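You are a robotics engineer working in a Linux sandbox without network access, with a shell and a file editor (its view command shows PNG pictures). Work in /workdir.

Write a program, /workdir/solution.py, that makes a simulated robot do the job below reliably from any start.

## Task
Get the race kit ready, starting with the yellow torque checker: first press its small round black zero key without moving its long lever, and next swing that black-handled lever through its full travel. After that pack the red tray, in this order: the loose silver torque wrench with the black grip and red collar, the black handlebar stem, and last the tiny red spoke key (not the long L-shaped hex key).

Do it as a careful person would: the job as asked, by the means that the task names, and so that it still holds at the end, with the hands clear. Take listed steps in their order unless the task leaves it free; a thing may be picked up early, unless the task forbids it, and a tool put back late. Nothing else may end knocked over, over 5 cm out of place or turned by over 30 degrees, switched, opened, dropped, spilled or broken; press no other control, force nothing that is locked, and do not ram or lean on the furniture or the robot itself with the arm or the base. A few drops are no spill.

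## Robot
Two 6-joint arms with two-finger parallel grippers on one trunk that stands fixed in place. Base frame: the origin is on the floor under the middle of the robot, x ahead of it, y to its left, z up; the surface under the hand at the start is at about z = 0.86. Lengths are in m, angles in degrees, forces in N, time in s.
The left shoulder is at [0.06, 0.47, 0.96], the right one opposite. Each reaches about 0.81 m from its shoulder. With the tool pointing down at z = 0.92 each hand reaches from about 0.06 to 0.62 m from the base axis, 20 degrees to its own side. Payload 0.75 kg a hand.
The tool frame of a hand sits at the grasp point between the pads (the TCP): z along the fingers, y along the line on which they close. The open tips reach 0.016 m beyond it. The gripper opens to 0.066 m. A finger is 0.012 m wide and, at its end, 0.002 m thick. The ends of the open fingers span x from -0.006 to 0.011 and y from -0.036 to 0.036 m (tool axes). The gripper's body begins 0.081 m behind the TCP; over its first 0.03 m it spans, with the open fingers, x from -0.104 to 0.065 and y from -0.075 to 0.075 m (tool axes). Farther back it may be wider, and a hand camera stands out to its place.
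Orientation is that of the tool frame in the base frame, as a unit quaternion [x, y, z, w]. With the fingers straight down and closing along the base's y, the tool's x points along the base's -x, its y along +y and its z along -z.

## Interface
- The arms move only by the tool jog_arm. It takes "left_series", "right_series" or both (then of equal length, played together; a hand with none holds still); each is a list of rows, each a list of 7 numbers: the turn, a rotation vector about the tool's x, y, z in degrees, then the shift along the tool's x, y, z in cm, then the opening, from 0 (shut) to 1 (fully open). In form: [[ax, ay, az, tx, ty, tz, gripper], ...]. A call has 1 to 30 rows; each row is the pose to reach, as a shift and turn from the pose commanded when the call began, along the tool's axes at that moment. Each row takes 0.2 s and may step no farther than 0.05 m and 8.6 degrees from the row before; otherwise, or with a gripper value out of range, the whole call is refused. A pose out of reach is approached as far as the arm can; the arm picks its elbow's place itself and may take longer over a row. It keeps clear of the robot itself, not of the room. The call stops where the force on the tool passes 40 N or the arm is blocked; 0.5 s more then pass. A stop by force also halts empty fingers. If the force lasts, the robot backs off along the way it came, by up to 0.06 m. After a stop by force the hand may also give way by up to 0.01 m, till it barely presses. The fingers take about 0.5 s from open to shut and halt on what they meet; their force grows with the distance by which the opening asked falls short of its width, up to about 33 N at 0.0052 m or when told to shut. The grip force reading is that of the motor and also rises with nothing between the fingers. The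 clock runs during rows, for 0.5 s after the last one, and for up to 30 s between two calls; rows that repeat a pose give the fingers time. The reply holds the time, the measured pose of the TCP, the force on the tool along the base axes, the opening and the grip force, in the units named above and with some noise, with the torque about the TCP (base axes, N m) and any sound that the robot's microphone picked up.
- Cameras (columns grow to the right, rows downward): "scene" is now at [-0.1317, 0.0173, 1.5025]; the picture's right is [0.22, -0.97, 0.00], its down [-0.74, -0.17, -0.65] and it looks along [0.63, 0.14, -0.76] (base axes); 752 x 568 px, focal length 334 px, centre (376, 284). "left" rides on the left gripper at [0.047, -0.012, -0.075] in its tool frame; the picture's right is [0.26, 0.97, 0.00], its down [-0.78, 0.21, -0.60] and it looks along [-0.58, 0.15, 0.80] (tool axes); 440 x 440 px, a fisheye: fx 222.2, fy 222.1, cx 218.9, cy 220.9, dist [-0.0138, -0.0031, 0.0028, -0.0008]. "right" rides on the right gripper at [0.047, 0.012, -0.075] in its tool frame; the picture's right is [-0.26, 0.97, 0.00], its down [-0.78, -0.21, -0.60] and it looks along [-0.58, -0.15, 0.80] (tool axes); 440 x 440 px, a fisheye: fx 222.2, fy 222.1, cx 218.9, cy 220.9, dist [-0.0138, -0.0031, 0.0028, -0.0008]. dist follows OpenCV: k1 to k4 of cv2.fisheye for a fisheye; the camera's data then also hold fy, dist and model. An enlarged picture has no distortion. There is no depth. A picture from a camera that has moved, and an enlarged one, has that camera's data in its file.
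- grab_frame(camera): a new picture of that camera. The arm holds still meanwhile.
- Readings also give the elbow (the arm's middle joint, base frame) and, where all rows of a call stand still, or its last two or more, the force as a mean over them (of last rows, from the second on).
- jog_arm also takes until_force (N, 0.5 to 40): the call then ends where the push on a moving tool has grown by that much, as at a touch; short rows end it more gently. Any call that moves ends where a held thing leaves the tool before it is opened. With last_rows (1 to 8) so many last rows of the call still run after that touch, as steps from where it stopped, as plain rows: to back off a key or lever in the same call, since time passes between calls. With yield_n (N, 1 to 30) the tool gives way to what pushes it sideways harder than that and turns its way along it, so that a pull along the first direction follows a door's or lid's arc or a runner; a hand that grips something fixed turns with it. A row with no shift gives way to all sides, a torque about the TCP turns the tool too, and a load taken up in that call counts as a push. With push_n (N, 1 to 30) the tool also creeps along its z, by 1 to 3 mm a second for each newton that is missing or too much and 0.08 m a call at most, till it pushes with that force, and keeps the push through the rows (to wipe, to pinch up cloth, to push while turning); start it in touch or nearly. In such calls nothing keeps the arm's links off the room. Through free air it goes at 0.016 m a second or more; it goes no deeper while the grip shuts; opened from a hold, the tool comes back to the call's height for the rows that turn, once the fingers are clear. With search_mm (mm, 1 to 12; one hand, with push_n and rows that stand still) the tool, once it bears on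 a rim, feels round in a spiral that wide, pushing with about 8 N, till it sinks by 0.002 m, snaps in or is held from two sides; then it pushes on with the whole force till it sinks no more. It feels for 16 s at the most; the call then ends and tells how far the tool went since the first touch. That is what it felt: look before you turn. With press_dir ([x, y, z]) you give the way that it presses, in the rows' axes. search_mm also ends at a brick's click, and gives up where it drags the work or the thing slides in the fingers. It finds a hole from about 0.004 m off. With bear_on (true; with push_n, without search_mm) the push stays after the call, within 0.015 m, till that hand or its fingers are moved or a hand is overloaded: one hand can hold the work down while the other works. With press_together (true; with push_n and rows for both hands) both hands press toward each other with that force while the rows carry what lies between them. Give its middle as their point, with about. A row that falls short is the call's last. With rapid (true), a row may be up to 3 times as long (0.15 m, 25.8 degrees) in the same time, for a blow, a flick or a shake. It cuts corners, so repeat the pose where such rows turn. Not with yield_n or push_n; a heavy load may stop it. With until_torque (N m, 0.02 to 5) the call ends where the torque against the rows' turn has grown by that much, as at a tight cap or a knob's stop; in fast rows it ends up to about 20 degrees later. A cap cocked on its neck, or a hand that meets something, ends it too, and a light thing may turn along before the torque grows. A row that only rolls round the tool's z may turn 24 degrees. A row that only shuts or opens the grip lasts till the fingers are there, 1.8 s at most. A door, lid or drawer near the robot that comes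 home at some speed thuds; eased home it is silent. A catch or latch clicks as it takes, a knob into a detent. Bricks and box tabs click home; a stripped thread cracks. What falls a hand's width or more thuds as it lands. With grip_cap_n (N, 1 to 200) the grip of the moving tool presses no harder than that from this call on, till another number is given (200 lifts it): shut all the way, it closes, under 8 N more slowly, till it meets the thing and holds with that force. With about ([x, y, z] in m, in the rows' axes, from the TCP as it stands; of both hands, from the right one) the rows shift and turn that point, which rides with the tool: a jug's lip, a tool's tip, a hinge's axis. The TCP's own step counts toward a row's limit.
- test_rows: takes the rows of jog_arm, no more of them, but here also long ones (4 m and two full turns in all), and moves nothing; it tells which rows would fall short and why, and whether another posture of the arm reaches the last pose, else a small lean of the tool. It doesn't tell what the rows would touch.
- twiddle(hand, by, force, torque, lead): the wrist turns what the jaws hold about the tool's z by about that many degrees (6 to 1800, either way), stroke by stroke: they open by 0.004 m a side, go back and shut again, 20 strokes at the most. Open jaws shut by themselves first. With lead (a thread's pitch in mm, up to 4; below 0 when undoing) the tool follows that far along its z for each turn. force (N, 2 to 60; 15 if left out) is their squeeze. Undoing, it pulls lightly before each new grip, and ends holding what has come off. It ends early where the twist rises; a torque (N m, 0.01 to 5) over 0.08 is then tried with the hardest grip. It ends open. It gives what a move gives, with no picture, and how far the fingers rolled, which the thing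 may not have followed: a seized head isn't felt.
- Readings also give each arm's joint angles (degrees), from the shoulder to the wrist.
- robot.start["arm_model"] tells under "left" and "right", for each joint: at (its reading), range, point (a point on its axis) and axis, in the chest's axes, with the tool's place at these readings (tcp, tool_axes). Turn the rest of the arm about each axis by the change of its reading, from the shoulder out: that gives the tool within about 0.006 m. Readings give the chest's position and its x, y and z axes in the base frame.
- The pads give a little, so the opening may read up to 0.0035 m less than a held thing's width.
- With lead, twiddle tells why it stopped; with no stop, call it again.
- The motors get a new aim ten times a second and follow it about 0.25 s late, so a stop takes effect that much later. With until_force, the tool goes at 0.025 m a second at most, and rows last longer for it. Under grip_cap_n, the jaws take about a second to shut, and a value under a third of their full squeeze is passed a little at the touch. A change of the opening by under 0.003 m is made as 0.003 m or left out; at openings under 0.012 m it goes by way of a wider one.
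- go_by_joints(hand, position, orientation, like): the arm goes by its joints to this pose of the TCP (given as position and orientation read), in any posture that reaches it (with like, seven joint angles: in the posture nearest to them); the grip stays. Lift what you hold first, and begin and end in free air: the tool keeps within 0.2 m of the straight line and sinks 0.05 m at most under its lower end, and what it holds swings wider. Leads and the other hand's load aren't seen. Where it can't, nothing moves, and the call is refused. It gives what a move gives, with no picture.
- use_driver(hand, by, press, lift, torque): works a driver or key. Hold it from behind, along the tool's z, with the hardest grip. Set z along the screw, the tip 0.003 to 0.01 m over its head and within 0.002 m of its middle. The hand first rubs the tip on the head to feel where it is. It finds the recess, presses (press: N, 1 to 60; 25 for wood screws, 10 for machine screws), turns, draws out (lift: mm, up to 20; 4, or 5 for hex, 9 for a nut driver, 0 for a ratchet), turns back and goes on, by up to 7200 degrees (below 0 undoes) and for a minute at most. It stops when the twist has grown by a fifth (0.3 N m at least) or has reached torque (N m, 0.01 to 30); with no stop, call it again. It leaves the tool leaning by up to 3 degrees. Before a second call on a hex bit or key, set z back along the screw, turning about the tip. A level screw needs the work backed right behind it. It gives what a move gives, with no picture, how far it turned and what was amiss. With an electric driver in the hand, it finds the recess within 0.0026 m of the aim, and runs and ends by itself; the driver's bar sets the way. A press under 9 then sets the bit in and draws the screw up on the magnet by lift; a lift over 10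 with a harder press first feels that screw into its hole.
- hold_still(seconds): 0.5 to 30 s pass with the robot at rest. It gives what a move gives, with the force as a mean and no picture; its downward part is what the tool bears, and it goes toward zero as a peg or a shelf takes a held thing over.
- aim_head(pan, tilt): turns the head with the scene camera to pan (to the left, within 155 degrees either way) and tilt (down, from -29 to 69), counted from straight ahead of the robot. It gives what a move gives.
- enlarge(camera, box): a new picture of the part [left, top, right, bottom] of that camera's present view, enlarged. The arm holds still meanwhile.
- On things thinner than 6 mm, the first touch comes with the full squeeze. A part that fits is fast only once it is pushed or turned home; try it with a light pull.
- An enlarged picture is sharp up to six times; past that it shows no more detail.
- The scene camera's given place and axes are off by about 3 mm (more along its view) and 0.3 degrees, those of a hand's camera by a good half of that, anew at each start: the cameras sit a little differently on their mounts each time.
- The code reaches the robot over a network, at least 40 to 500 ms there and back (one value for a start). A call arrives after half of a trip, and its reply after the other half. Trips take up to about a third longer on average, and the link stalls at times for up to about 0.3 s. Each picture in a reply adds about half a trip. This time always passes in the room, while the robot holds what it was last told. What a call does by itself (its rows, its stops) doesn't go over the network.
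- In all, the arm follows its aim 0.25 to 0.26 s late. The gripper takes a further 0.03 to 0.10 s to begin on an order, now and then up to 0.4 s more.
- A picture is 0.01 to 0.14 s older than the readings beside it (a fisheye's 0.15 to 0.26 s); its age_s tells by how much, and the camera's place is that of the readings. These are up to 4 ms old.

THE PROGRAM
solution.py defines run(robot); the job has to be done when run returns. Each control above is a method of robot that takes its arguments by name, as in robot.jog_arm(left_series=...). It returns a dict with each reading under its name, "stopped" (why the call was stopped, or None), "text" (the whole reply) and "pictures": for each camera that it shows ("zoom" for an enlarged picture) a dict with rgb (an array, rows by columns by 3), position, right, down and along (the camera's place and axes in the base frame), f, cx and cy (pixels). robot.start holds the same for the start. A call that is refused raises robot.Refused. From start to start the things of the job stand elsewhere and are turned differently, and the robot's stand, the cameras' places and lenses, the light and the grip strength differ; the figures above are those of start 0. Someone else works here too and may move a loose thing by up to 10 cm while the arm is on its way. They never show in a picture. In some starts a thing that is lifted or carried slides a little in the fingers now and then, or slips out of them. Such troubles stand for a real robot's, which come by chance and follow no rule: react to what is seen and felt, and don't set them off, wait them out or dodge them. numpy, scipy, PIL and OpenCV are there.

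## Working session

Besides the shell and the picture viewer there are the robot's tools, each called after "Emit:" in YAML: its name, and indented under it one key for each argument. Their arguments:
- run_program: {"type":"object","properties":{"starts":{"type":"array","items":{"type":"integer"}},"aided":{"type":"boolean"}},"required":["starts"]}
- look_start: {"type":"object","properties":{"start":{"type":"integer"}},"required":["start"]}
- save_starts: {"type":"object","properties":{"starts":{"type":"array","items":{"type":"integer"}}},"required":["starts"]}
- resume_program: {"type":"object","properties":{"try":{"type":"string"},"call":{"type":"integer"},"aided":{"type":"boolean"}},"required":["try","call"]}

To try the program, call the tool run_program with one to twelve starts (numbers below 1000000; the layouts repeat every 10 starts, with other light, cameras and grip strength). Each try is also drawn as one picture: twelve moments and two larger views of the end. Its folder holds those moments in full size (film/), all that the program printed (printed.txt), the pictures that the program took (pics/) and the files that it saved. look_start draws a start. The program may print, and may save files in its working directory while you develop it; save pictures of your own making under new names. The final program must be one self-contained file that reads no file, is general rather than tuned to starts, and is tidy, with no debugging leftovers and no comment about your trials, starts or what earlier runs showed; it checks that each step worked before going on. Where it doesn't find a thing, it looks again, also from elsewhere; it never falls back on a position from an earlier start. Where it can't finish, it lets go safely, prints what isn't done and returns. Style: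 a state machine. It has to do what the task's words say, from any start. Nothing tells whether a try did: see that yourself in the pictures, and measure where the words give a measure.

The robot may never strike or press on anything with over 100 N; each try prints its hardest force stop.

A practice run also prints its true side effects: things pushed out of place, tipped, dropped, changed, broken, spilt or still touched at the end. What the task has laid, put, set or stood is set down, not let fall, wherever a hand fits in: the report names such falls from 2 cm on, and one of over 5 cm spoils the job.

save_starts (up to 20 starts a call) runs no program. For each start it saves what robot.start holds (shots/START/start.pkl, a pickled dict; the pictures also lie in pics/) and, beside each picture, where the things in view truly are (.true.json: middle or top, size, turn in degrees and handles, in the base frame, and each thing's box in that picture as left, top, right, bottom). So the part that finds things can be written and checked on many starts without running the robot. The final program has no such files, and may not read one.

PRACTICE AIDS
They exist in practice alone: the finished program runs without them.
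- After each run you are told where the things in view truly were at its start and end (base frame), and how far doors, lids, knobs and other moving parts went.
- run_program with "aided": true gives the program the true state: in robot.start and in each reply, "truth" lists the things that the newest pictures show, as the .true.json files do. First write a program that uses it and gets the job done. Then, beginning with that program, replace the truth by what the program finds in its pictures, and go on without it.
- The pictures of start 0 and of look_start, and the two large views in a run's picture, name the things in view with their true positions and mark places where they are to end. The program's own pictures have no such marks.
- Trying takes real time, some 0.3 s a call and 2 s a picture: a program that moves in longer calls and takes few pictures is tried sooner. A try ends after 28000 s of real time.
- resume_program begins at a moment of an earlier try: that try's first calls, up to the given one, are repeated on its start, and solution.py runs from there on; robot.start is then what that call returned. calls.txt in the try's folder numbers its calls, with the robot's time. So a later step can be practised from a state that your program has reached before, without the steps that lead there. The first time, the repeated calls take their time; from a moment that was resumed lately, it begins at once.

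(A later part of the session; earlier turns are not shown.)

```bash
cd /workdir && cat src/60_job.py
```

```text
# ---------------------------------------------------------------- the job

THINGS = (CHECKER_AT_REST, TRAY, WRENCH, STEM, SPOKE_KEY)
BENCH_AREA = ((0.455, 0.0), (0.265, 0.52))
LEVER_TRAVEL = rad(30)
LEVER_HOLD = frame([0, -0.238, 0.085], pointing_down(rad(90), rad(27), rad(-30)))
GOOD_MATCH = 0.48
EMPTY_GAP = 0.0075
MOST_ROUNDS = 10


class State(Enum):
    PREPARE = auto()
    SURVEY = auto()
    CALIBRATE = auto()
    SEARCH = auto()
    DECIDE = auto()
    PRESS_ZERO = auto()
    SWING_LEVER = auto()
    APPROACH = auto()
    GRASP = auto()
    INSPECT = auto()
    CARRY = auto()
    SET_DOWN = auto()
    RECOVER = auto()
    FINISH = auto()
    DONE = auto()


class Job:
    """The state machine. Each state is a method that returns the next state, or raises Trouble."""

    AFTER_TROUBLE = {State.PREPARE: State.FINISH, State.RECOVER: State.FINISH, State.FINISH: State.DONE}

    def __init__(self, robot):
        self.robot = robot
        self.arms = [Arm(robot, hand) for hand in HANDS]
        self.scene = self.grain_map = None
        self.places, self.last_places = {}, {}
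        self.zeroed = self.swung = False
        self.packed = {}
        self.item = self.plan = self.held = None
        self.failed_grasps = []
        self.rounds = self.most_done = 0

    def run(self):
        state = State.PREPARE
        while state is not State.DONE:
            try:
                state = getattr(self, state.name.lower())()
            except (Trouble, self.robot.Refused) as trouble:
                print(f"{state.name.lower()}: {trouble}")
                state = self.AFTER_TROUBLE.get(state, State.RECOVER)
        undone = [step for step, done in self.checklist() if not done]
        print("Not done: " + "; ".join(undone) if undone else "The race kit is ready.")

    def checklist(self):
        return ([("press the zero key", self.zeroed), ("swing the lever", self.swung)]
                + [(f"pack the {item.shape.name}", item.shape in self.packed) for item in ITEMS])

    # ------------------------------------------------------------ seeing

    def others(self, *left_out):
        return [(shape, pose) for shape, pose in self.places.items() if shape not in left_out]

    def space(self, *left_out):
        return Space(self.others(*left_out), self.grain_map, self.scene.eye)

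    def in_tray(self, shape, pose):
        return TRAY in self.places and over_tray(self.places[TRAY], apply(pose, shape.outline), -0.006).all()

    def enlarged(self, points, margin=0.0):
        """An enlargement by the head camera of where some points appear."""
        pixels = self.scene.project(np.vstack([np.array(points) - margin, np.array(points) + margin]))
        corners = np.clip([pixels.min(0), pixels.max(0)], 0, np.array(self.scene.rgb.shape[1::-1]) - 1)
        return Camera(self.robot.enlarge(camera="scene", box=[int(v) for v in corners.ravel()])["pictures"]["zoom"])

    def from_head(self, cameras):
        return Sight(cameras, in_the_way=[piece for arm in self.arms for piece in arm.silhouette])

    def locate(self, shape, sight, middle, half):
        """Look for a thing within a rectangle, and note its place if it is there. Of two like
        matches, the likelier is the one that has stayed where it was, or that lies flat."""
        others, last = self.others(shape), self.last_places.get(shape)

        def at_rest(match):
            for _ in range(0 if shape in (CHECKER_AT_REST, TRAY) else 3):
                resting = settled(shape, match.pose, others, self.grain_map)
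                if np.linalg.norm(offset(match.pose, resting)) > 0.001:
                    match = fit(shape, resting, [sight], others)
            return match

        def likelihood(match):
            stayed = last is not None and np.linalg.norm(offset(last, match.pose)[:2]) < 0.02
            return match.merit() + 0.15 * stayed - 0.1 * (match.pose[2, 3] > BENCH + 0.01)

        matches = find(shape, sight, others, middle, half) + ([] if last is None else [fit(shape, last, [sight], others)])
        match = max(map(at_rest, matches), key=likelihood)
        if shape is SPOKE_KEY:
            slit = find_slit(sight, others, match.pose, 0.003)
            match = Match(frame(match.pose[:3, 3], slit.pose[:3, :3]), (match.merit() + slit.merit()) / 2, 1.0)
            if match.merit() < GOOD_MATCH and TRAY in self.places:
                match = find_slit(sight, others, shifted(self.places[TRAY], TRAY_FLOOR * UP), TRAY.parts[0].half[:2] - 0.017)
        if match.merit() > GOOD_MATCH:
            self.places[shape] = match.pose
        return match.merit() > GOOD_MATCH

    def sighted(self, shape, arm, point):
        """How far from its known place the hand camera sees a point of a thing. That is the error
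        of the hand, unless it is so large that the thing must have been moved."""
        known, sight = self.places[shape], arm.look(self.grain_map)
        if shape is SPOKE_KEY and self.in_tray(shape, known):
            match = find_slit(sight, self.others(shape), known, 0.02)
        else:
            match = fit(shape, known, [sight], self.others(shape))
        change = frame(match.pose[:3, 3] - known[:3, 3]) if shape is SPOKE_KEY else match.pose @ inverse(known)
        shift = spot(change, point) - point
        if match.merit() < 0.8 * GOOD_MATCH or np.linalg.norm(shift) > 0.018 or abs(heading(change)) > rad(8):
            raise Trouble(f"the {shape.name} is not where it was")
        return shift

    def lever_angle(self, guess):
        """How far the lever has swung, as the head camera sees it past the hand."""
        checker = self.places[CHECKER_AT_REST]
        guessed = checker @ lying(0, 0, -guess, 0)
        sight = self.from_head([self.enlarged(apply(guessed, LEVER.corners), 0.03)])
        match = fit(LEVER, guessed, [sight], [(CHECKER, checker)], (5,), checker)
        return -heading(inverse(checker) @ match.pose) if match.merit() > 0.6 * GOOD_MATCH else 0.0

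    def follow_tray(self, sight):
        """Make sure of the tray's place. If it has been moved, so has what is in it or is meant for it."""
        before = self.places[TRAY]
        load = [(self.item.shape, self.plan.arm.pose @ self.held)]
        match = fit(TRAY, before, [sight], self.others(TRAY, self.item.shape) + load)
        if match.quality < 0.75:
            match = max(match, *find(TRAY, sight, self.others(TRAY, self.item.shape) + load, before[:3, 3], 0.13), key=Match.merit)
        if match.merit() < 0.8 * GOOD_MATCH:
            raise Trouble("the tray is not to be seen")
        change = lying(*match.pose[:2, 3], heading(before) + wrapped(heading(match.pose) - heading(before), np.pi)) @ inverse(before)
        if np.linalg.norm(apply(change @ before, TRAY.corners) - apply(before, TRAY.corners), axis=1).max() > 0.004:
            for shape in (TRAY, *self.packed):
                self.places[shape] = change @ self.places[shape]
            self.plan.goal = change @ self.plan.goal

    # ------------------------------------------------------------ moving

    def go(self, arm, goal):
        """Travel to a pose over the known things. A stop lets the arm sink, so it then rises and tries higher."""
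        loaded = self.held is not None and arm is self.plan.arm
        outline = np.vstack([Gripper(arm.gap).outline] + ([apply(self.held, self.item.shape.outline)] if loaded else []))
        space = self.grain_map and self.space(*([self.item.shape] if loaded else []))
        level = min(arm.pose[2, 3], goal[2, 3])
        for step, rise in ((0.03, 0.0), (0.03, 0.015), (0.015, 0.03), (0.015, 0.05)):
            path = route(arm.linkage, arm.pose, goal, outline, space, rise) if space else arm.linkage.arc(arm.pose, goal, rise)
            arrived = arm.follow(paced(path, step), relax=True)
            if loaded:
                self.check_hold()
            arm.rise(goal[2, 3] if arrived else level + 0.01)
            if arrived:
                return
        raise Trouble(f"the {arm.hand} arm does not get through")

    def park(self, arm):
        goal = frame([0.22, 0.5 * arm.side, 1.12], pointing_down(0))
        if np.linalg.norm(offset(arm.pose, goal)[:3]) > 0.04:
            self.go(arm, goal)

    def nearer_arm(self, point):
        return min(self.arms, key=lambda arm: np.linalg.norm(point - arm.linkage.shoulder))

    def check_hold(self):
        if self.plan.arm.gap < EMPTY_GAP:
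            self.held, self.plan.arm.load = None, 0.0
            raise Trouble(f"the {self.item.shape.name} is not in the fingers")

    def let_go(self, arm, gap):
        """Open the fingers without pushing, and draw them back and up."""
        arm.load = 0.0
        arm.ease()
        arm.grip(max(gap, arm.gap + 0.010))
        clear = shifted(arm.pose, -0.025 * arm.pose[:3, 2])
        arm.follow(straight(arm.pose, clear, 0.01) + straight(clear, shifted(clear, 0.06 * UP), 0.015), relax=True)
        arm.rise(clear[2, 3] + 0.06)

    # ------------------------------------------------------------ states: finding out

    def prepare(self):
        self.robot.aim_head(pan=0, tilt=48)
        self.scene = Camera(self.robot.grab_frame(camera="scene")["pictures"]["scene"])
        return State.SURVEY

    def survey(self):
        """With both hands out of the way, find everything with the head camera."""
        self.rounds += 1
        if self.rounds > MOST_ROUNDS:
            return State.FINISH
        for arm in self.arms:
            self.park(arm)
        tiles = [self.enlarged([[x, y + dy, BENCH] for x in (0.18, 0.78) for dy in (-0.18, 0.18)]) for y in (0, -0.33, 0.33)]
        sight, self.grain_map = self.from_head(tiles), GrainMap(tiles)
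        self.last_places, self.places = self.places, {}
        for shape in THINGS:
            self.locate(shape, sight, *BENCH_AREA)
        return State.CALIBRATE

    def calibrate(self):
        """Show each hand camera the bench until the hand's true pose is known."""
        for arm in self.arms:
            for pose in vantage_points(arm, self.grain_map):
                if arm.calibration.views < 3:
                    self.go(arm, pose)
                    arm.look(self.grain_map)
            self.park(arm)
            if arm.calibration.views < 2:
                raise Trouble(f"the {arm.hand} hand cannot find itself over the bench")
        return State.SEARCH

    def search(self):
        """Look from above with the hand cameras for whatever the head camera did not find."""
        for arm in self.arms:
            for x, y in ((0.30, 0.30), (0.46, 0.22), (0.54, 0.06), (0.34, 0.05)):
                missing = [shape for shape in THINGS if shape not in self.places]
                if missing:
                    self.go(arm, arm.linkage.within_reach(facing(arm, x, y * arm.side, BENCH + 0.17, rad(25)), 0.03))
                    sight = arm.look(self.grain_map)
                    for shape in missing:
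                        self.locate(shape, sight, arm.pose[:3, 3], 0.18)
            self.park(arm)
        return State.DECIDE

    def decide(self):
        """Check what is packed and pick the next step. What was set down in the tray and is seen
        nowhere else is hidden there; what has slipped into it stays, if it cannot be laid anew."""
        for shape in (CHECKER_AT_REST, TRAY):
            if shape not in self.places:
                raise Trouble(f"the {shape.name} is not to be seen")
        for shape in list(self.packed):
            if not self.in_tray(shape, self.places.setdefault(shape, self.packed[shape])):
                del self.packed[shape]
        if self.item and self.rounds > 3 and self.item.shape in self.places and self.in_tray(self.item.shape, self.places[self.item.shape]):
            self.packed[self.item.shape] = self.places[self.item.shape]
        done = sum(done for _, done in self.checklist())
        if done > self.most_done:
            self.most_done, self.rounds, self.failed_grasps = done, 0, []
        if not self.zeroed:
            return State.PRESS_ZERO
        if not self.swung:
            return State.SWING_LEVER
        self.item = next((item for item in ITEMS if item.shape not in self.packed), None)
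        return State.APPROACH if self.item else State.FINISH

    # ------------------------------------------------------------ states: the torque checker

    def press_zero(self):
        """Press the zero key with shut fingers that lean away from the lever, until it has clicked."""
        top = spot(self.places[CHECKER_AT_REST], ZERO_KEY.middle) + 0.005 * UP
        arm = self.nearer_arm(top)
        axes = self.places[CHECKER_AT_REST][:3, :3] @ pointing_down(rad(-40 * arm.side), rad(28))
        touch = frame(top - axes @ [FINGER_MIDDLE, 0, FINGER_TIP], axes)
        arm.grip(0)
        self.go(arm, shifted(touch, 0.06 * UP))
        touch = shifted(touch, self.sighted(CHECKER_AT_REST, arm, top))
        for height in (0.035, 0.018, 0.008):
            arm.move(shifted(touch, height * UP))
        light, pushes_since_click = arm.force[2], 0
        for _ in range(14):
            went = arm.move(shifted(arm.pose, -0.003 * UP))
            self.zeroed |= "click" in arm.reply.get("heard", "")
            pushes_since_click += self.zeroed
            if not went or pushes_since_click > 2 or arm.force[2] - light > 28:
                break
        arm.move(shifted(touch, 0.06 * UP), relax=True)
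        if not self.zeroed:
            raise Trouble("the zero key did not click")
        return State.DECIDE

    def swing_lever(self):
        """Take the sprung lever by its handle, draw it round to its stop and ease it back."""
        checker = self.places[CHECKER_AT_REST]
        hold = checker @ LEVER_HOLD
        arm = self.nearer_arm(hold[:3, 3])

        def turned():
            x, y, _ = spot(inverse(checker), arm.pose[:3, 3])
            return np.arctan2(-x, -y)

        def draw(step, give_way=True):
            """Carry the hand round the pivot, giving way to forces along the lever and upright."""
            pose = arm.pose
            along = (pose[:3, 3] - checker[:3, 3]) * [1, 1, 0]
            along /= np.linalg.norm(along)
            give = give_way * (0.0002 * (arm.force @ along) * along + 0.0004 * arm.force[2] * UP)
            arm.follow([checker @ lying(0, 0, -step * share, 0) @ inverse(checker) @ shifted(pose, give * share)
                        for share in (0.25, 0.5, 0.75, 1)])

        self.go(arm, shifted(hold, -0.07 * hold[:3, 2]))
        arm.grip(FULL_GAP)
        arm.look(self.grain_map)
        for distance in (0.03, 0.01, 0):
            arm.move(shifted(hold, -distance * hold[:3, 2]))
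        arm.grip(0)
        if not 0.015 < arm.gap < 0.028:
            raise Trouble("the lever's handle is not in the fingers")
        for _ in range(12):
            if turned() < LEVER_TRAVEL - rad(5):
                draw(rad(3.5))
        angle, stalls = self.lever_angle(turned()), 0
        for _ in range(12):
            short = angle < LEVER_TRAVEL - rad(2.5)
            draw(rad(1.5 if short else 0.7), give_way=short or arm.stopped)
            before, angle = angle, max(angle, self.lever_angle(turned()))
            stalls = stalls + 1 if angle < before + rad(0.2) else 0
            self.swung = angle > LEVER_TRAVEL - rad(1)
            if arm.gap < 0.015 or self.swung and (stalls > 1 or arm.stopped):
                break
        for _ in range(14):
            if turned() > rad(0.7) and arm.gap > 0.015:
                draw(-min(turned(), rad(4)))
        arm.grip(FULL_GAP)
        arm.move(shifted(arm.pose, -0.07 * arm.pose[:3, 2]), relax=True)
        if not self.swung:
            raise Trouble(f"the lever went only {np.degrees(angle):.0f} degrees")
        return State.SURVEY

    # ------------------------------------------------------------ states: packing

    def approach(self):
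        """Choose arm, grip and goal for the next thing, and go over it."""
        shape = self.item.shape
        if shape not in self.places:
            raise Trouble(f"the {shape.name} is not to be seen")
        self.plan = plan_move(self.item, self.places[shape], self.arms, self.space(shape), self.failed_grasps)
        if self.plan is None:
            raise Trouble(f"no hand can take the {shape.name} where it lies")
        self.plan.arm.grip(self.plan.opening)
        self.go(self.plan.arm, shifted(self.plan.tool, self.plan.way_in))
        return State.GRASP

    def grasp(self):
        """Close in on the thing, looking again on the way, then take and lift it."""
        plan, arm, shape = self.plan, self.plan.arm, self.item.shape
        self.failed_grasps.append(plan.tool)
        for share in (0.5, 0.0):
            tool = shifted(plan.tool, self.sighted(shape, arm, plan.tool[:3, 3]))
            if arm.descend(shifted(tool, share * plan.way_in), plan.way_in, 0.0 if share else 0.006) > 0.007:
                raise Trouble(f"the fingers do not get round the {shape.name}")
        arm.ease()
        arm.grip(0)
        self.check_hold()
        self.held = shifted(inverse(plan.grip), spot(inverse(arm.pose), tool[:3, 3]) * [1, 0, 1])
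        plan.tool, arm.load = tool, self.item.weight
        arm.move(shifted(tool, plan.way_out), relax=True)
        self.check_hold()
        arm.rise(tool[2, 3] + HOVER)
        self.failed_grasps.pop()
        return State.INSPECT

    def inspect(self):
        """See how the thing sits in the fingers, where the tray is and where the thing can go."""
        plan, arm, shape = self.plan, self.plan.arm, self.item.shape
        plan.inspections += 1
        if plan.inspections > 8 or len(plan.blocked) > 2:
            raise Trouble(f"the {shape.name} does not come to rest where it should")
        near = arm.look(self.grain_map)
        self.check_hold()
        points = apply(arm.pose @ self.held, shape.corners)
        around_tray = np.empty((0, 3)) if plan.relay else apply(self.places[TRAY], 1.4 * TRAY.corners)
        far = self.from_head([self.enlarged(np.vstack([points, around_tray]), 0.03)])
        if not plan.relay:
            self.follow_tray(far)
        match = fit(shape, arm.pose @ self.held, [near, far], self.others(shape), (0, 2, 4), arm.pose)
        if match.merit() > 0.8 * GOOD_MATCH:
            self.held = inverse(arm.pose) @ match.pose
        elif shape is not SPOKE_KEY:
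            raise Trouble(f"the {shape.name} has shifted too far in the fingers")
        plan.goal, plan.put = plan_goal(self.item, plan, self.held, self.space(shape))
        away = offset(arm.pose, plan.put)
        return State.SET_DOWN if np.linalg.norm(away[:2]) < 0.012 and np.linalg.norm(away[3:]) < rad(6) else State.CARRY

    def carry(self):
        plan = self.plan
        hanging = plan.goal[2, 3] - apply(plan.put @ self.held, self.item.shape.corners)[:, 2].min()
        self.go(plan.arm, shifted(plan.put, (HOVER + hanging) * UP))
        return State.INSPECT

    def set_down(self):
        """Lower the thing till it rests. Let go if that is at the height of its floor, else lift it again."""
        plan, arm, shape = self.plan, self.plan.arm, self.item.shape
        height = arm.descend(shifted(plan.put, -0.012 * UP), wary=0.018) - 0.012
        self.check_hold()
        if height > 0.009:
            plan.blocked.append(plan.goal)
            arm.move(shifted(plan.put, HOVER * UP), relax=True)
            arm.rise(plan.put[2, 3] + HOVER)
            return State.INSPECT
        self.places[shape], self.held = plan.goal, None
        if not plan.relay:
            self.packed[shape] = plan.goal
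        self.let_go(arm, self.item.release)
        return State.SURVEY

    # ------------------------------------------------------------ states: ending

    def recover(self):
        """Put back what is still held, and draw the hands out from among the things."""
        if self.held is not None:
            with suppress(Trouble):
                self.go(self.plan.arm, shifted(self.plan.tool, self.plan.way_out))
        if self.held is not None:
            self.plan.arm.descend(shifted(self.plan.tool, -0.16 * self.plan.way_out), self.plan.way_out, 0.018)
            self.held = None
        for arm in self.arms:
            if arm.pose[2, 3] < BENCH + 0.12:
                self.let_go(arm, arm.gap)
        return State.SURVEY

    def finish(self):
        for arm in self.arms:
            self.park(arm)
        return State.DONE


def run(robot):
    Job(robot).run()
```

```bash
cd /workdir && cat src/30_things.py
```

```text
# ---------------------------------------------------------------- the things and how they are found

RED, BLACK, STEEL, YELLOW, ANY = range(5)


class Part:
    """A convex piece of a thing: a box, or a rod along its own z."""

    def __init__(self, colour, pose, half, is_rod):
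        self.colour, self.pose, self.half, self.is_rod = colour, pose, np.array(half), is_rod
        if is_rod:
            ring = np.linspace(0, 2 * np.pi, 20, endpoint=False)
            unit = [(np.cos(a), np.sin(a), z) for z in (-1, 1) for a in ring]
        else:
            unit = [(x, y, z) for z in (-1, 1) for x in (-1, 1) for y in (-1, 1)]
        self.corners = apply(pose, np.array(unit) * self.half)

    def distance(self, points):
        """Signed distance of points given in the thing's frame."""
        local = np.abs((points - self.pose[:3, 3]) @ self.pose[:3, :3])
        beyond = local - self.half
        if self.is_rod:
            beyond = np.stack([np.hypot(local[..., 0], local[..., 1]) - self.half[0], beyond[..., 2]], -1)
        return np.linalg.norm(np.maximum(beyond, 0), axis=-1) + np.minimum(beyond.max(-1), 0)

    def outline(self):
        """A sparse set of points on the surface, for clearance checks."""
        low, high = np.split(self.corners, 2)
        every = max(len(low) // 8, 1)
        shares = np.linspace(0, 1, int(np.ceil(self.half[2] / 0.015)) + 1)
        return np.vstack([(low + share * (high - low))[::every] for share in shares])


def box(colour, low, high):
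    """Sizes of parts are given in mm."""
    low, high = np.array(low) / 1000, np.array(high) / 1000
    return Part(colour, frame((low + high) / 2), (high - low) / 2, False)


def rod(colour, start, end, radius):
    start, end = np.array(start) / 1000, np.array(end) / 1000
    length = np.linalg.norm(end - start)
    axes = Rotation.align_vectors([end - start], [UP])[0].as_matrix()
    return Part(colour, frame((start + end) / 2, axes), (radius / 1000, radius / 1000, length / 2), True)


class Shape:
    """The parts of a thing in its own frame, whose origin lies on what the thing rests on."""

    def __init__(self, name, parts):
        self.name, self.parts = name, parts
        self.colours = {part.colour for part in parts} - {ANY}
        self.corners = np.vstack([part.corners for part in parts])
        self.outline = np.vstack([part.outline() for part in parts])
        self.middle = (self.corners.min(0) + self.corners.max(0)) / 2
        self.radius = np.linalg.norm((self.corners - self.middle)[:, :2], axis=1).max()

    def distance(self, points):
        return np.min([part.distance(points) for part in self.parts], 0)


TRAY_FLOOR = 0.004
ZERO_KEY = Shape("zero key", [rod(BLACK, (-55, -38, 60), (-55, -38, 70), 10.5)])
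CHECKER = Shape("torque checker", [
    box(BLACK, (-115, -80, 0), (35, 80, 8)), box(YELLOW, (-94, -60, 8), (20, 60, 59)),
    box(ANY, (-79, -14, 59), (-50, 55, 60)), rod(ANY, (0, 0, 60), (0, 0, 94), 13.5),
    rod(ANY, (-55, -38, 59), (-55, -38, 61), 15)])
LEVER = Shape("lever", [rod(STEEL, (0, -13, 85), (0, -150, 85), 7.5), rod(BLACK, (0, -150, 85), (0, -250, 85), 12)])
CHECKER_AT_REST = Shape("torque checker", CHECKER.parts + ZERO_KEY.parts + LEVER.parts)
TRAY = Shape("red tray", [
    box(RED, (-150, -110, 0), (150, 110, 4)),
    box(RED, (-150, -110, 0), (150, -106, 50)), box(RED, (-150, 106, 0), (150, 110, 50)),
    box(RED, (-150, -110, 0), (-146, 110, 50)), box(RED, (146, -110, 0), (150, 110, 50))])
WRENCH = Shape("torque wrench", [
    rod(BLACK, (-129, 0, 12.5), (-40, 0, 12.5), 12.5), rod(RED, (-40, 0, 12.5), (-22, 0, 12.5), 11),
    rod(STEEL, (-22, 0, 12.5), (100, 0, 12.5), 7.5), rod(STEEL, (113.5, 0, 0), (113.5, 0, 23), 15.5)])
STEM = Shape("stem", [
    rod(BLACK, (-56.5, 0, 0), (-56.5, 0, 40), 18), rod(BLACK, (-45, 0, 20), (45, 0, 20), 16),
    rod(BLACK, (52, -22, 20), (52, 22, 20), 20)])
SPOKE_KEY = Shape("spoke key", [rod(RED, (0, 0, 0), (0, 0, 12), 19)])


FINGER_TIP = 0.017
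FINGER_MIDDLE = 0.002
FULL_GAP = 0.066
CAMERA_SEAT = np.array([0.047, 0.0, -0.075])


class Gripper:
    """The hand's convex pieces in the tool frame, for a given gap between the fingers."""

    def __init__(self, gap):
        half = gap * 500
        pieces = []
        for side in (1, -1):
            tip, wide, root = ([(2 + sx * x, side * (half + y), z) for sx, y in ((1, a), (1, b), (-1, b), (-1, a))]
                               for x, a, b, z in ((8, 0, 2, 17), (29, 6, 27, -50), (22, 7, 28, -74)))
            pieces += [(tip, wide, 12), (wide, root, 3)]
        for (x0, x1), (y0, y1), (z0, z1) in (((-20, 23), (-77, 77), (-72, -100)), ((-38, 32), (-77, 77), (-95, -108)),
                                             ((23, 66), (-25, 25), (-70, -97)), ((-105, -35), (-25, 25), (-98, -140)),
                                             ((-30, 30), (-30, 30), (-108, -220))):
            ends = [[(x0, y, z0), (x1, y, z0), (x1, y, z1), (x0, y, z1)] for y in (y0, y1)]
            pieces.append((*ends, 14 if z0 == -72 else 4))
        self.parts = [SimpleNamespace(colour=ANY, corners=np.array(a + b) / 1000) for a, b, _ in pieces]
        self.clouds = [np.linspace(a, b, count).reshape(-1, 3) / 1000 for a, b, count in pieces]
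        backs = [(cloud[1::4] + cloud[2::4]) / 2 for cloud in self.clouds[:4]]
        self.outline, self.body = np.vstack(self.clouds + backs), np.vstack(self.clouds[4:8])

    def leaves_free(self, camera, tool):
        """Mask of the part of its own camera's picture that the hand does not cover."""
        covered = np.zeros(camera.rgb.shape[:2], np.uint8)
        for cloud in self.clouds[:5]:
            rings = apply(tool, cloud).reshape(-1, 4, 3)
            points = np.linspace(rings, np.roll(rings, 1, axis=1), 5).reshape(-1, 3)
            for piece in np.array_split(points[np.argsort(points @ tool[:3, 1])], 3 if cloud is self.clouds[4] else 1):
                cv2.fillConvexPoly(covered, cv2.convexHull(camera.project(piece).astype(np.int32)), 1)
        rows, columns = np.indices(covered.shape)
        inside = np.hypot(columns - camera.centre[0], rows - camera.centre[1]) < camera.focal[0] * 1.02
        return (inside & (cv2.dilate(covered, square(9)) == 0)).astype(np.float32)


def colour_layers(rgb):
    """For each colour, +1 where a pixel shows it and -1 where it does not."""
    def above(value, level, width):
        return np.clip((value - level) / width + 0.5, 0, 1)

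    warm, yellow, light = tints(rgb)
    wood = (warm > 0.2) & (warm < 0.5) & (yellow > 0.28) & (yellow < 0.7) & (light > 3.9)
    light = light - (np.median(light[wood]) if wood.mean() > 0.03 else 4.6)
    red = above(warm - 0.5 * np.maximum(yellow - 0.4, 0), 0.85, 0.3) * above(light + warm, -0.3, 0.3)
    plain = above(-np.maximum(np.abs(warm - 0.05), 0.8 * np.abs(yellow - 0.06)), -0.2, 0.1)
    dark = above(-light, 0.7, 0.3) * above(-warm, -0.6, 0.2)
    gold = above(yellow, 0.9, 0.3) * (1 - red)
    untinted = above(-warm - yellow - 0.22 * light, -0.32, 0.35) * above(warm + yellow, -0.4, 0.2)
    black = untinted * (0.5 + 0.5 * above(-light, 0.35, 0.4))
    steel = np.maximum(plain * (1 - 0.5 * dark), 0.5 * dark * untinted)
    return 2 * np.stack([red, black, steel, gold], -1).astype(np.float32) - 1


class Sight:
    """What is seen from one eye: one picture, or several enlargements. free masks the usable
    part of a picture; in_the_way lists the shapes and poses of arms in view."""

    def __init__(self, cameras, free=None, in_the_way=()):
        self.cameras, self.eye, self.in_the_way = cameras, cameras[0].eye, list(in_the_way)
        self.colours = [colour_layers(camera.rgb) for camera in cameras]
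        self.free = [np.ones(c.rgb.shape[:2], np.float32) if free is None else free for c in cameras]

    def sample(self, layers, points):
        """One layer per camera merged at a grid of points, and the mask of the points in view."""
        merged, seen = 0, np.zeros(points.shape[:2], bool)
        for camera, layer, free in zip(self.cameras, layers, self.free):
            values, inside = camera.sample([layer, free], points)
            new = (inside > 0.99) & ~seen
            merged, seen = merged + values * (new[..., None] if values.ndim == 3 else new), seen | new
        return merged, seen


class View:
    """A sight laid out on a level plane, with what other known things hide or account for blanked."""

    def __init__(self, sight, middle, half, cell, others):
        self.eye, self.cell = sight.eye, cell
        self.origin = np.array(middle) - np.r_[np.broadcast_to(half, 2), 0]
        x, y = (np.arange(0, 2 * h, cell) for h in np.broadcast_to(half, 2))
        self.points = self.origin + np.stack(np.broadcast_arrays(x[:, None], y[None, :], 0.0), -1)
        self.colours, self.open = sight.sample(sight.colours, self.points)
        self.gains = np.moveaxis(self.colours, -1, 0).copy()
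        self.taken = np.zeros(self.gains.shape, bool)
        mirroring = np.minimum(-self.gains[RED], np.maximum(-self.gains[BLACK], 0))
        for shape, pose in others + sight.in_the_way:
            for part in shape.parts:
                corners = apply(pose, part.corners)
                like = self.mask(corners, 0.0015)
                self.taken[slice(None) if part.colour == ANY else part.colour] |= like
                if shape is TRAY:
                    self.gains[STEEL][like] = mirroring[like]
                if corners[:, 2].max() > middle[2] + 0.002:
                    corners[:, 2] = np.maximum(corners[:, 2], middle[2])
                    self.open &= ~self.mask(corners, 0.001)
        self.gains[self.taken] = np.minimum(self.gains[self.taken], 0)
        self.gains *= self.open

    def cells(self, points):
        """Where points appear, as columns and rows in sixteenths of a cell."""
        rays = points - self.eye
        flat = self.eye[:2] + rays[:, :2] * ((self.origin[2] - self.eye[2]) / np.minimum(rays[:, 2:], -0.01))
        return np.round((flat - self.origin[:2])[:, ::-1] / self.cell * 16).astype(np.int32)

    def grown(self, mask, distance):
        return cv2.dilate(mask.astype(np.uint8), square(2 * int(round(distance / self.cell)) + 1)) > 0

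    def mask(self, corners, grow):
        out = np.zeros(self.open.shape, np.uint8)
        cv2.fillConvexPoly(out, cv2.convexHull(self.cells(corners)), 1, shift=4)
        return self.grown(out, grow)

    def paint(self, shape, pose):
        """The thing's colours as they would appear, counted from 1."""
        out = np.zeros(self.open.shape, np.uint8)
        cells = np.split(self.cells(apply(pose, shape.corners)), np.cumsum([len(part.corners) for part in shape.parts]))
        layers = list(zip(shape.parts, cells))
        if shape is WRENCH:
            eye = spot(inverse(pose), self.eye)
            layers.sort(key=lambda layer: layer[0].half[2] - abs(layer[0].pose[0, 3] - eye[0]))
        for part, corners in layers:
            cv2.fillConvexPoly(out, cv2.convexHull(corners), part.colour + 1, shift=4)
        return out

    def gain(self, shape, pose):
        painted = self.paint(shape, pose)
        return sum(float(self.gains[c][painted == c + 1].sum()) for c in shape.colours)

    def quality(self, shape, pose):
        """How well the thing's colours fill its outline and end there (1 at best), and the share in view."""
        painted = self.paint(shape, pose)
        fills, spills = [], []
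        for colour in shape.colours:
            inside, gain = painted == colour + 1, self.gains[colour]
            telling = inside & self.open & ~self.taken[colour]
            rim = self.grown(inside, 0.007) & ~self.grown(painted, 0.002)
            if telling.sum() > max(0.00006 / self.cell ** 2, 0.3 * (inside & self.open).sum()):
                fills.append((gain[telling].mean() + 1) / 2)
                spills.append((gain[rim] > 0.3).mean() if rim.any() else 0)
        if not fills:
            return 0.0, 0.0
        return (np.mean(fills) + min(fills)) / 2 - np.mean(spills), self.open[painted > 0].mean()


class Match(NamedTuple):
    """Where a thing is seen, how well it fits there and which share of it is in view."""

    pose: np.ndarray
    quality: float
    share: float

    def merit(self):
        return self.quality * min(1.0, self.share / 0.45)


def climb(score, count, step=4.0, least=0.3):
    """Pattern search for the best of count values, starting from zeros."""
    units = np.eye(count)
    moves = [s * u for u in units for s in (1, -1)]
    pairs = [s * units[i] + t * units[j] for i in range(count) for j in range(i) for s in (0.7, -0.7) for t in (0.7, -0.7)]
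    values = np.zeros(count)
    best = score(values)
    while step >= least:
        for choices in (moves, pairs):
            before = best
            for move in choices:
                while (trial := score(values + step * move)) > best:
                    values, best = values + step * move, trial
            if best > before:
                break
        else:
            step /= 2
    return values


def fit(shape, pose, sights, others, freedom=(0, 1, 5), pivot=None):
    """Adjust a thing's pose to what is seen. freedom names the shifts (0 to 2) and turns (3 to 5)
    allowed, along the axes of pivot."""
    middle = spot(pose, shape.middle)
    pivot = frame(middle) if pivot is None else pivot
    cell = float(np.clip(shape.radius / 110, 0.0004, 0.0012))
    views = [View(sight, middle, 1.15 * shape.radius + 0.03, cell, others) for sight in sights]
    units = np.eye(6)[list(freedom)] * np.r_[[0.001] * 3, [0.0015 / shape.radius * (shape is not SPOKE_KEY)] * 3]
    relative = inverse(pivot) @ pose

    def placed(values):
        change = values @ units
        return pivot @ frame(change[:3], rot(change[3:])) @ relative

    def score(values):
        trial = placed(values)
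        return sum(view.gain(shape, trial) for view in views) - 1e-6 / cell ** 2 * (values ** 2).sum() / 4

    pose = placed(climb(score, len(freedom)))
    quality, share = np.array([view.quality(shape, pose) for view in views]).T
    return Match(pose, quality @ share / (share.sum() + 1e-9), share.max())


def find(shape, sight, others, middle, half):
    """The best few matches of a thing lying within half the sides of a rectangle round a point of the bench."""
    cell = float(np.clip(shape.radius / 25, 0.002, 0.006))
    middle = np.r_[middle[:2], BENCH + shape.middle[2]]
    view = View(sight, middle, np.add(half, shape.radius), cell, others)
    stencil = View(sight, middle, cell * np.ceil((shape.radius + 0.04) / cell), cell, [])
    anchor = (int(round((middle[0] - stencil.origin[0]) / cell)),) * 2
    best, best_yaw = np.full(view.open.shape, -np.inf, np.float32), np.zeros(view.open.shape)
    for yaw in [0.0] if shape is SPOKE_KEY else np.linspace(0, 2 * np.pi, 60, endpoint=False):
        turned = about(2, yaw)
        painted = stencil.paint(shape, frame(middle - turned @ shape.middle, turned))
        rim = stencil.grown(painted, 3 * cell) & ~stencil.grown(painted, cell)
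        score = 0
        for colour in shape.colours:
            inside = painted == colour + 1
            near = rim & stencil.grown(inside, 3 * cell)
            kernel = inside / max(inside.sum(), 1) - 0.5 * near / max(near.sum(), 1)
            score = score + cv2.filter2D(view.gains[colour], -1, kernel.astype(np.float32), anchor=anchor)
        best_yaw[score > best] = yaw
        best = np.maximum(best, score)
    best[(np.abs(view.points[..., :2] - middle[:2]) > half).any(-1)] = -np.inf
    matches = []
    for _ in range(4):
        at = np.unravel_index(best.argmax(), best.shape)
        for yaw in (best_yaw[at], best_yaw[at] + np.pi) if shape is STEM else (best_yaw[at],):
            turned = about(2, yaw)
            matches.append(fit(shape, frame(view.points[at] - turned @ shape.middle, turned), [sight], others))
        if max(map(Match.merit, matches)) > 0.75:
            break
        best[np.linalg.norm(view.points - view.points[at], axis=-1) < 0.04] = -np.inf
    return matches


def find_slit(sight, others, floor, half):
    """The best match of the spoke key within half the sides of a rectangle round a pose on its floor,
    told by the dark slit across its top. That gives its heading, and shows even against the red tray."""
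    top, cell = 2 * SPOKE_KEY.middle[2] * UP, 0.0007
    view = View(sight, floor[:3, 3] + top, np.abs(floor[:2, :2]) @ np.broadcast_to(half, 2) + 0.035, cell, others)
    shade = sight.sample([np.log(blur(c.rgb[..., 0].astype(np.float32), 0.6) + 6) for c in sight.cameras], view.points)[0]
    red = cv2.morphologyEx(view.colours[..., RED] * view.open, cv2.MORPH_CLOSE, square(11)) > 0.3
    groove = np.clip(cv2.morphologyEx(shade, cv2.MORPH_BLACKHAT, square(11)) / 0.2, 0, 1) * (red & view.open)
    x, y = np.mgrid[-48:49, -48:49] * cell
    out = np.hypot(x, y)

    def mean(layer, mask):
        return cv2.filter2D(layer.astype(np.float32), -1, (mask / mask.sum()).astype(np.float32))

    hole, inside = mean(groove, out < 0.002), mean(red, out < 0.017)
    allowed = (np.abs(apply(inverse(floor), view.points)[..., :2]) <= half).all(-1)
    matches = []
    for yaw in rad(np.arange(0, 180, 6)):
        across, along = np.abs(x * np.cos(yaw) + y * np.sin(yaw)), y * np.cos(yaw) - x * np.sin(yaw)
        line = (across < 0.0009) & (out > 0.004) & (out < 0.017)
        halves = [mean(groove, line & (side * along > 0)) for side in (1, -1)]
        around = ((across > 0.004) & (out < 0.015)) / 4 + ((across < 0.002) & (out > 0.023) & (out < 0.033))
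        score = np.where(allowed, (np.minimum(*halves) + hole) / 2 - mean(groove, around) - 2 * (1 - inside), -np.inf)
        at = np.unravel_index(score.argmax(), score.shape)
        matches.append(Match(frame(view.points[at] - top, about(2, yaw)), max(float(score[at]), 0.0), 1.0))
    return max(matches, key=Match.merit)
```

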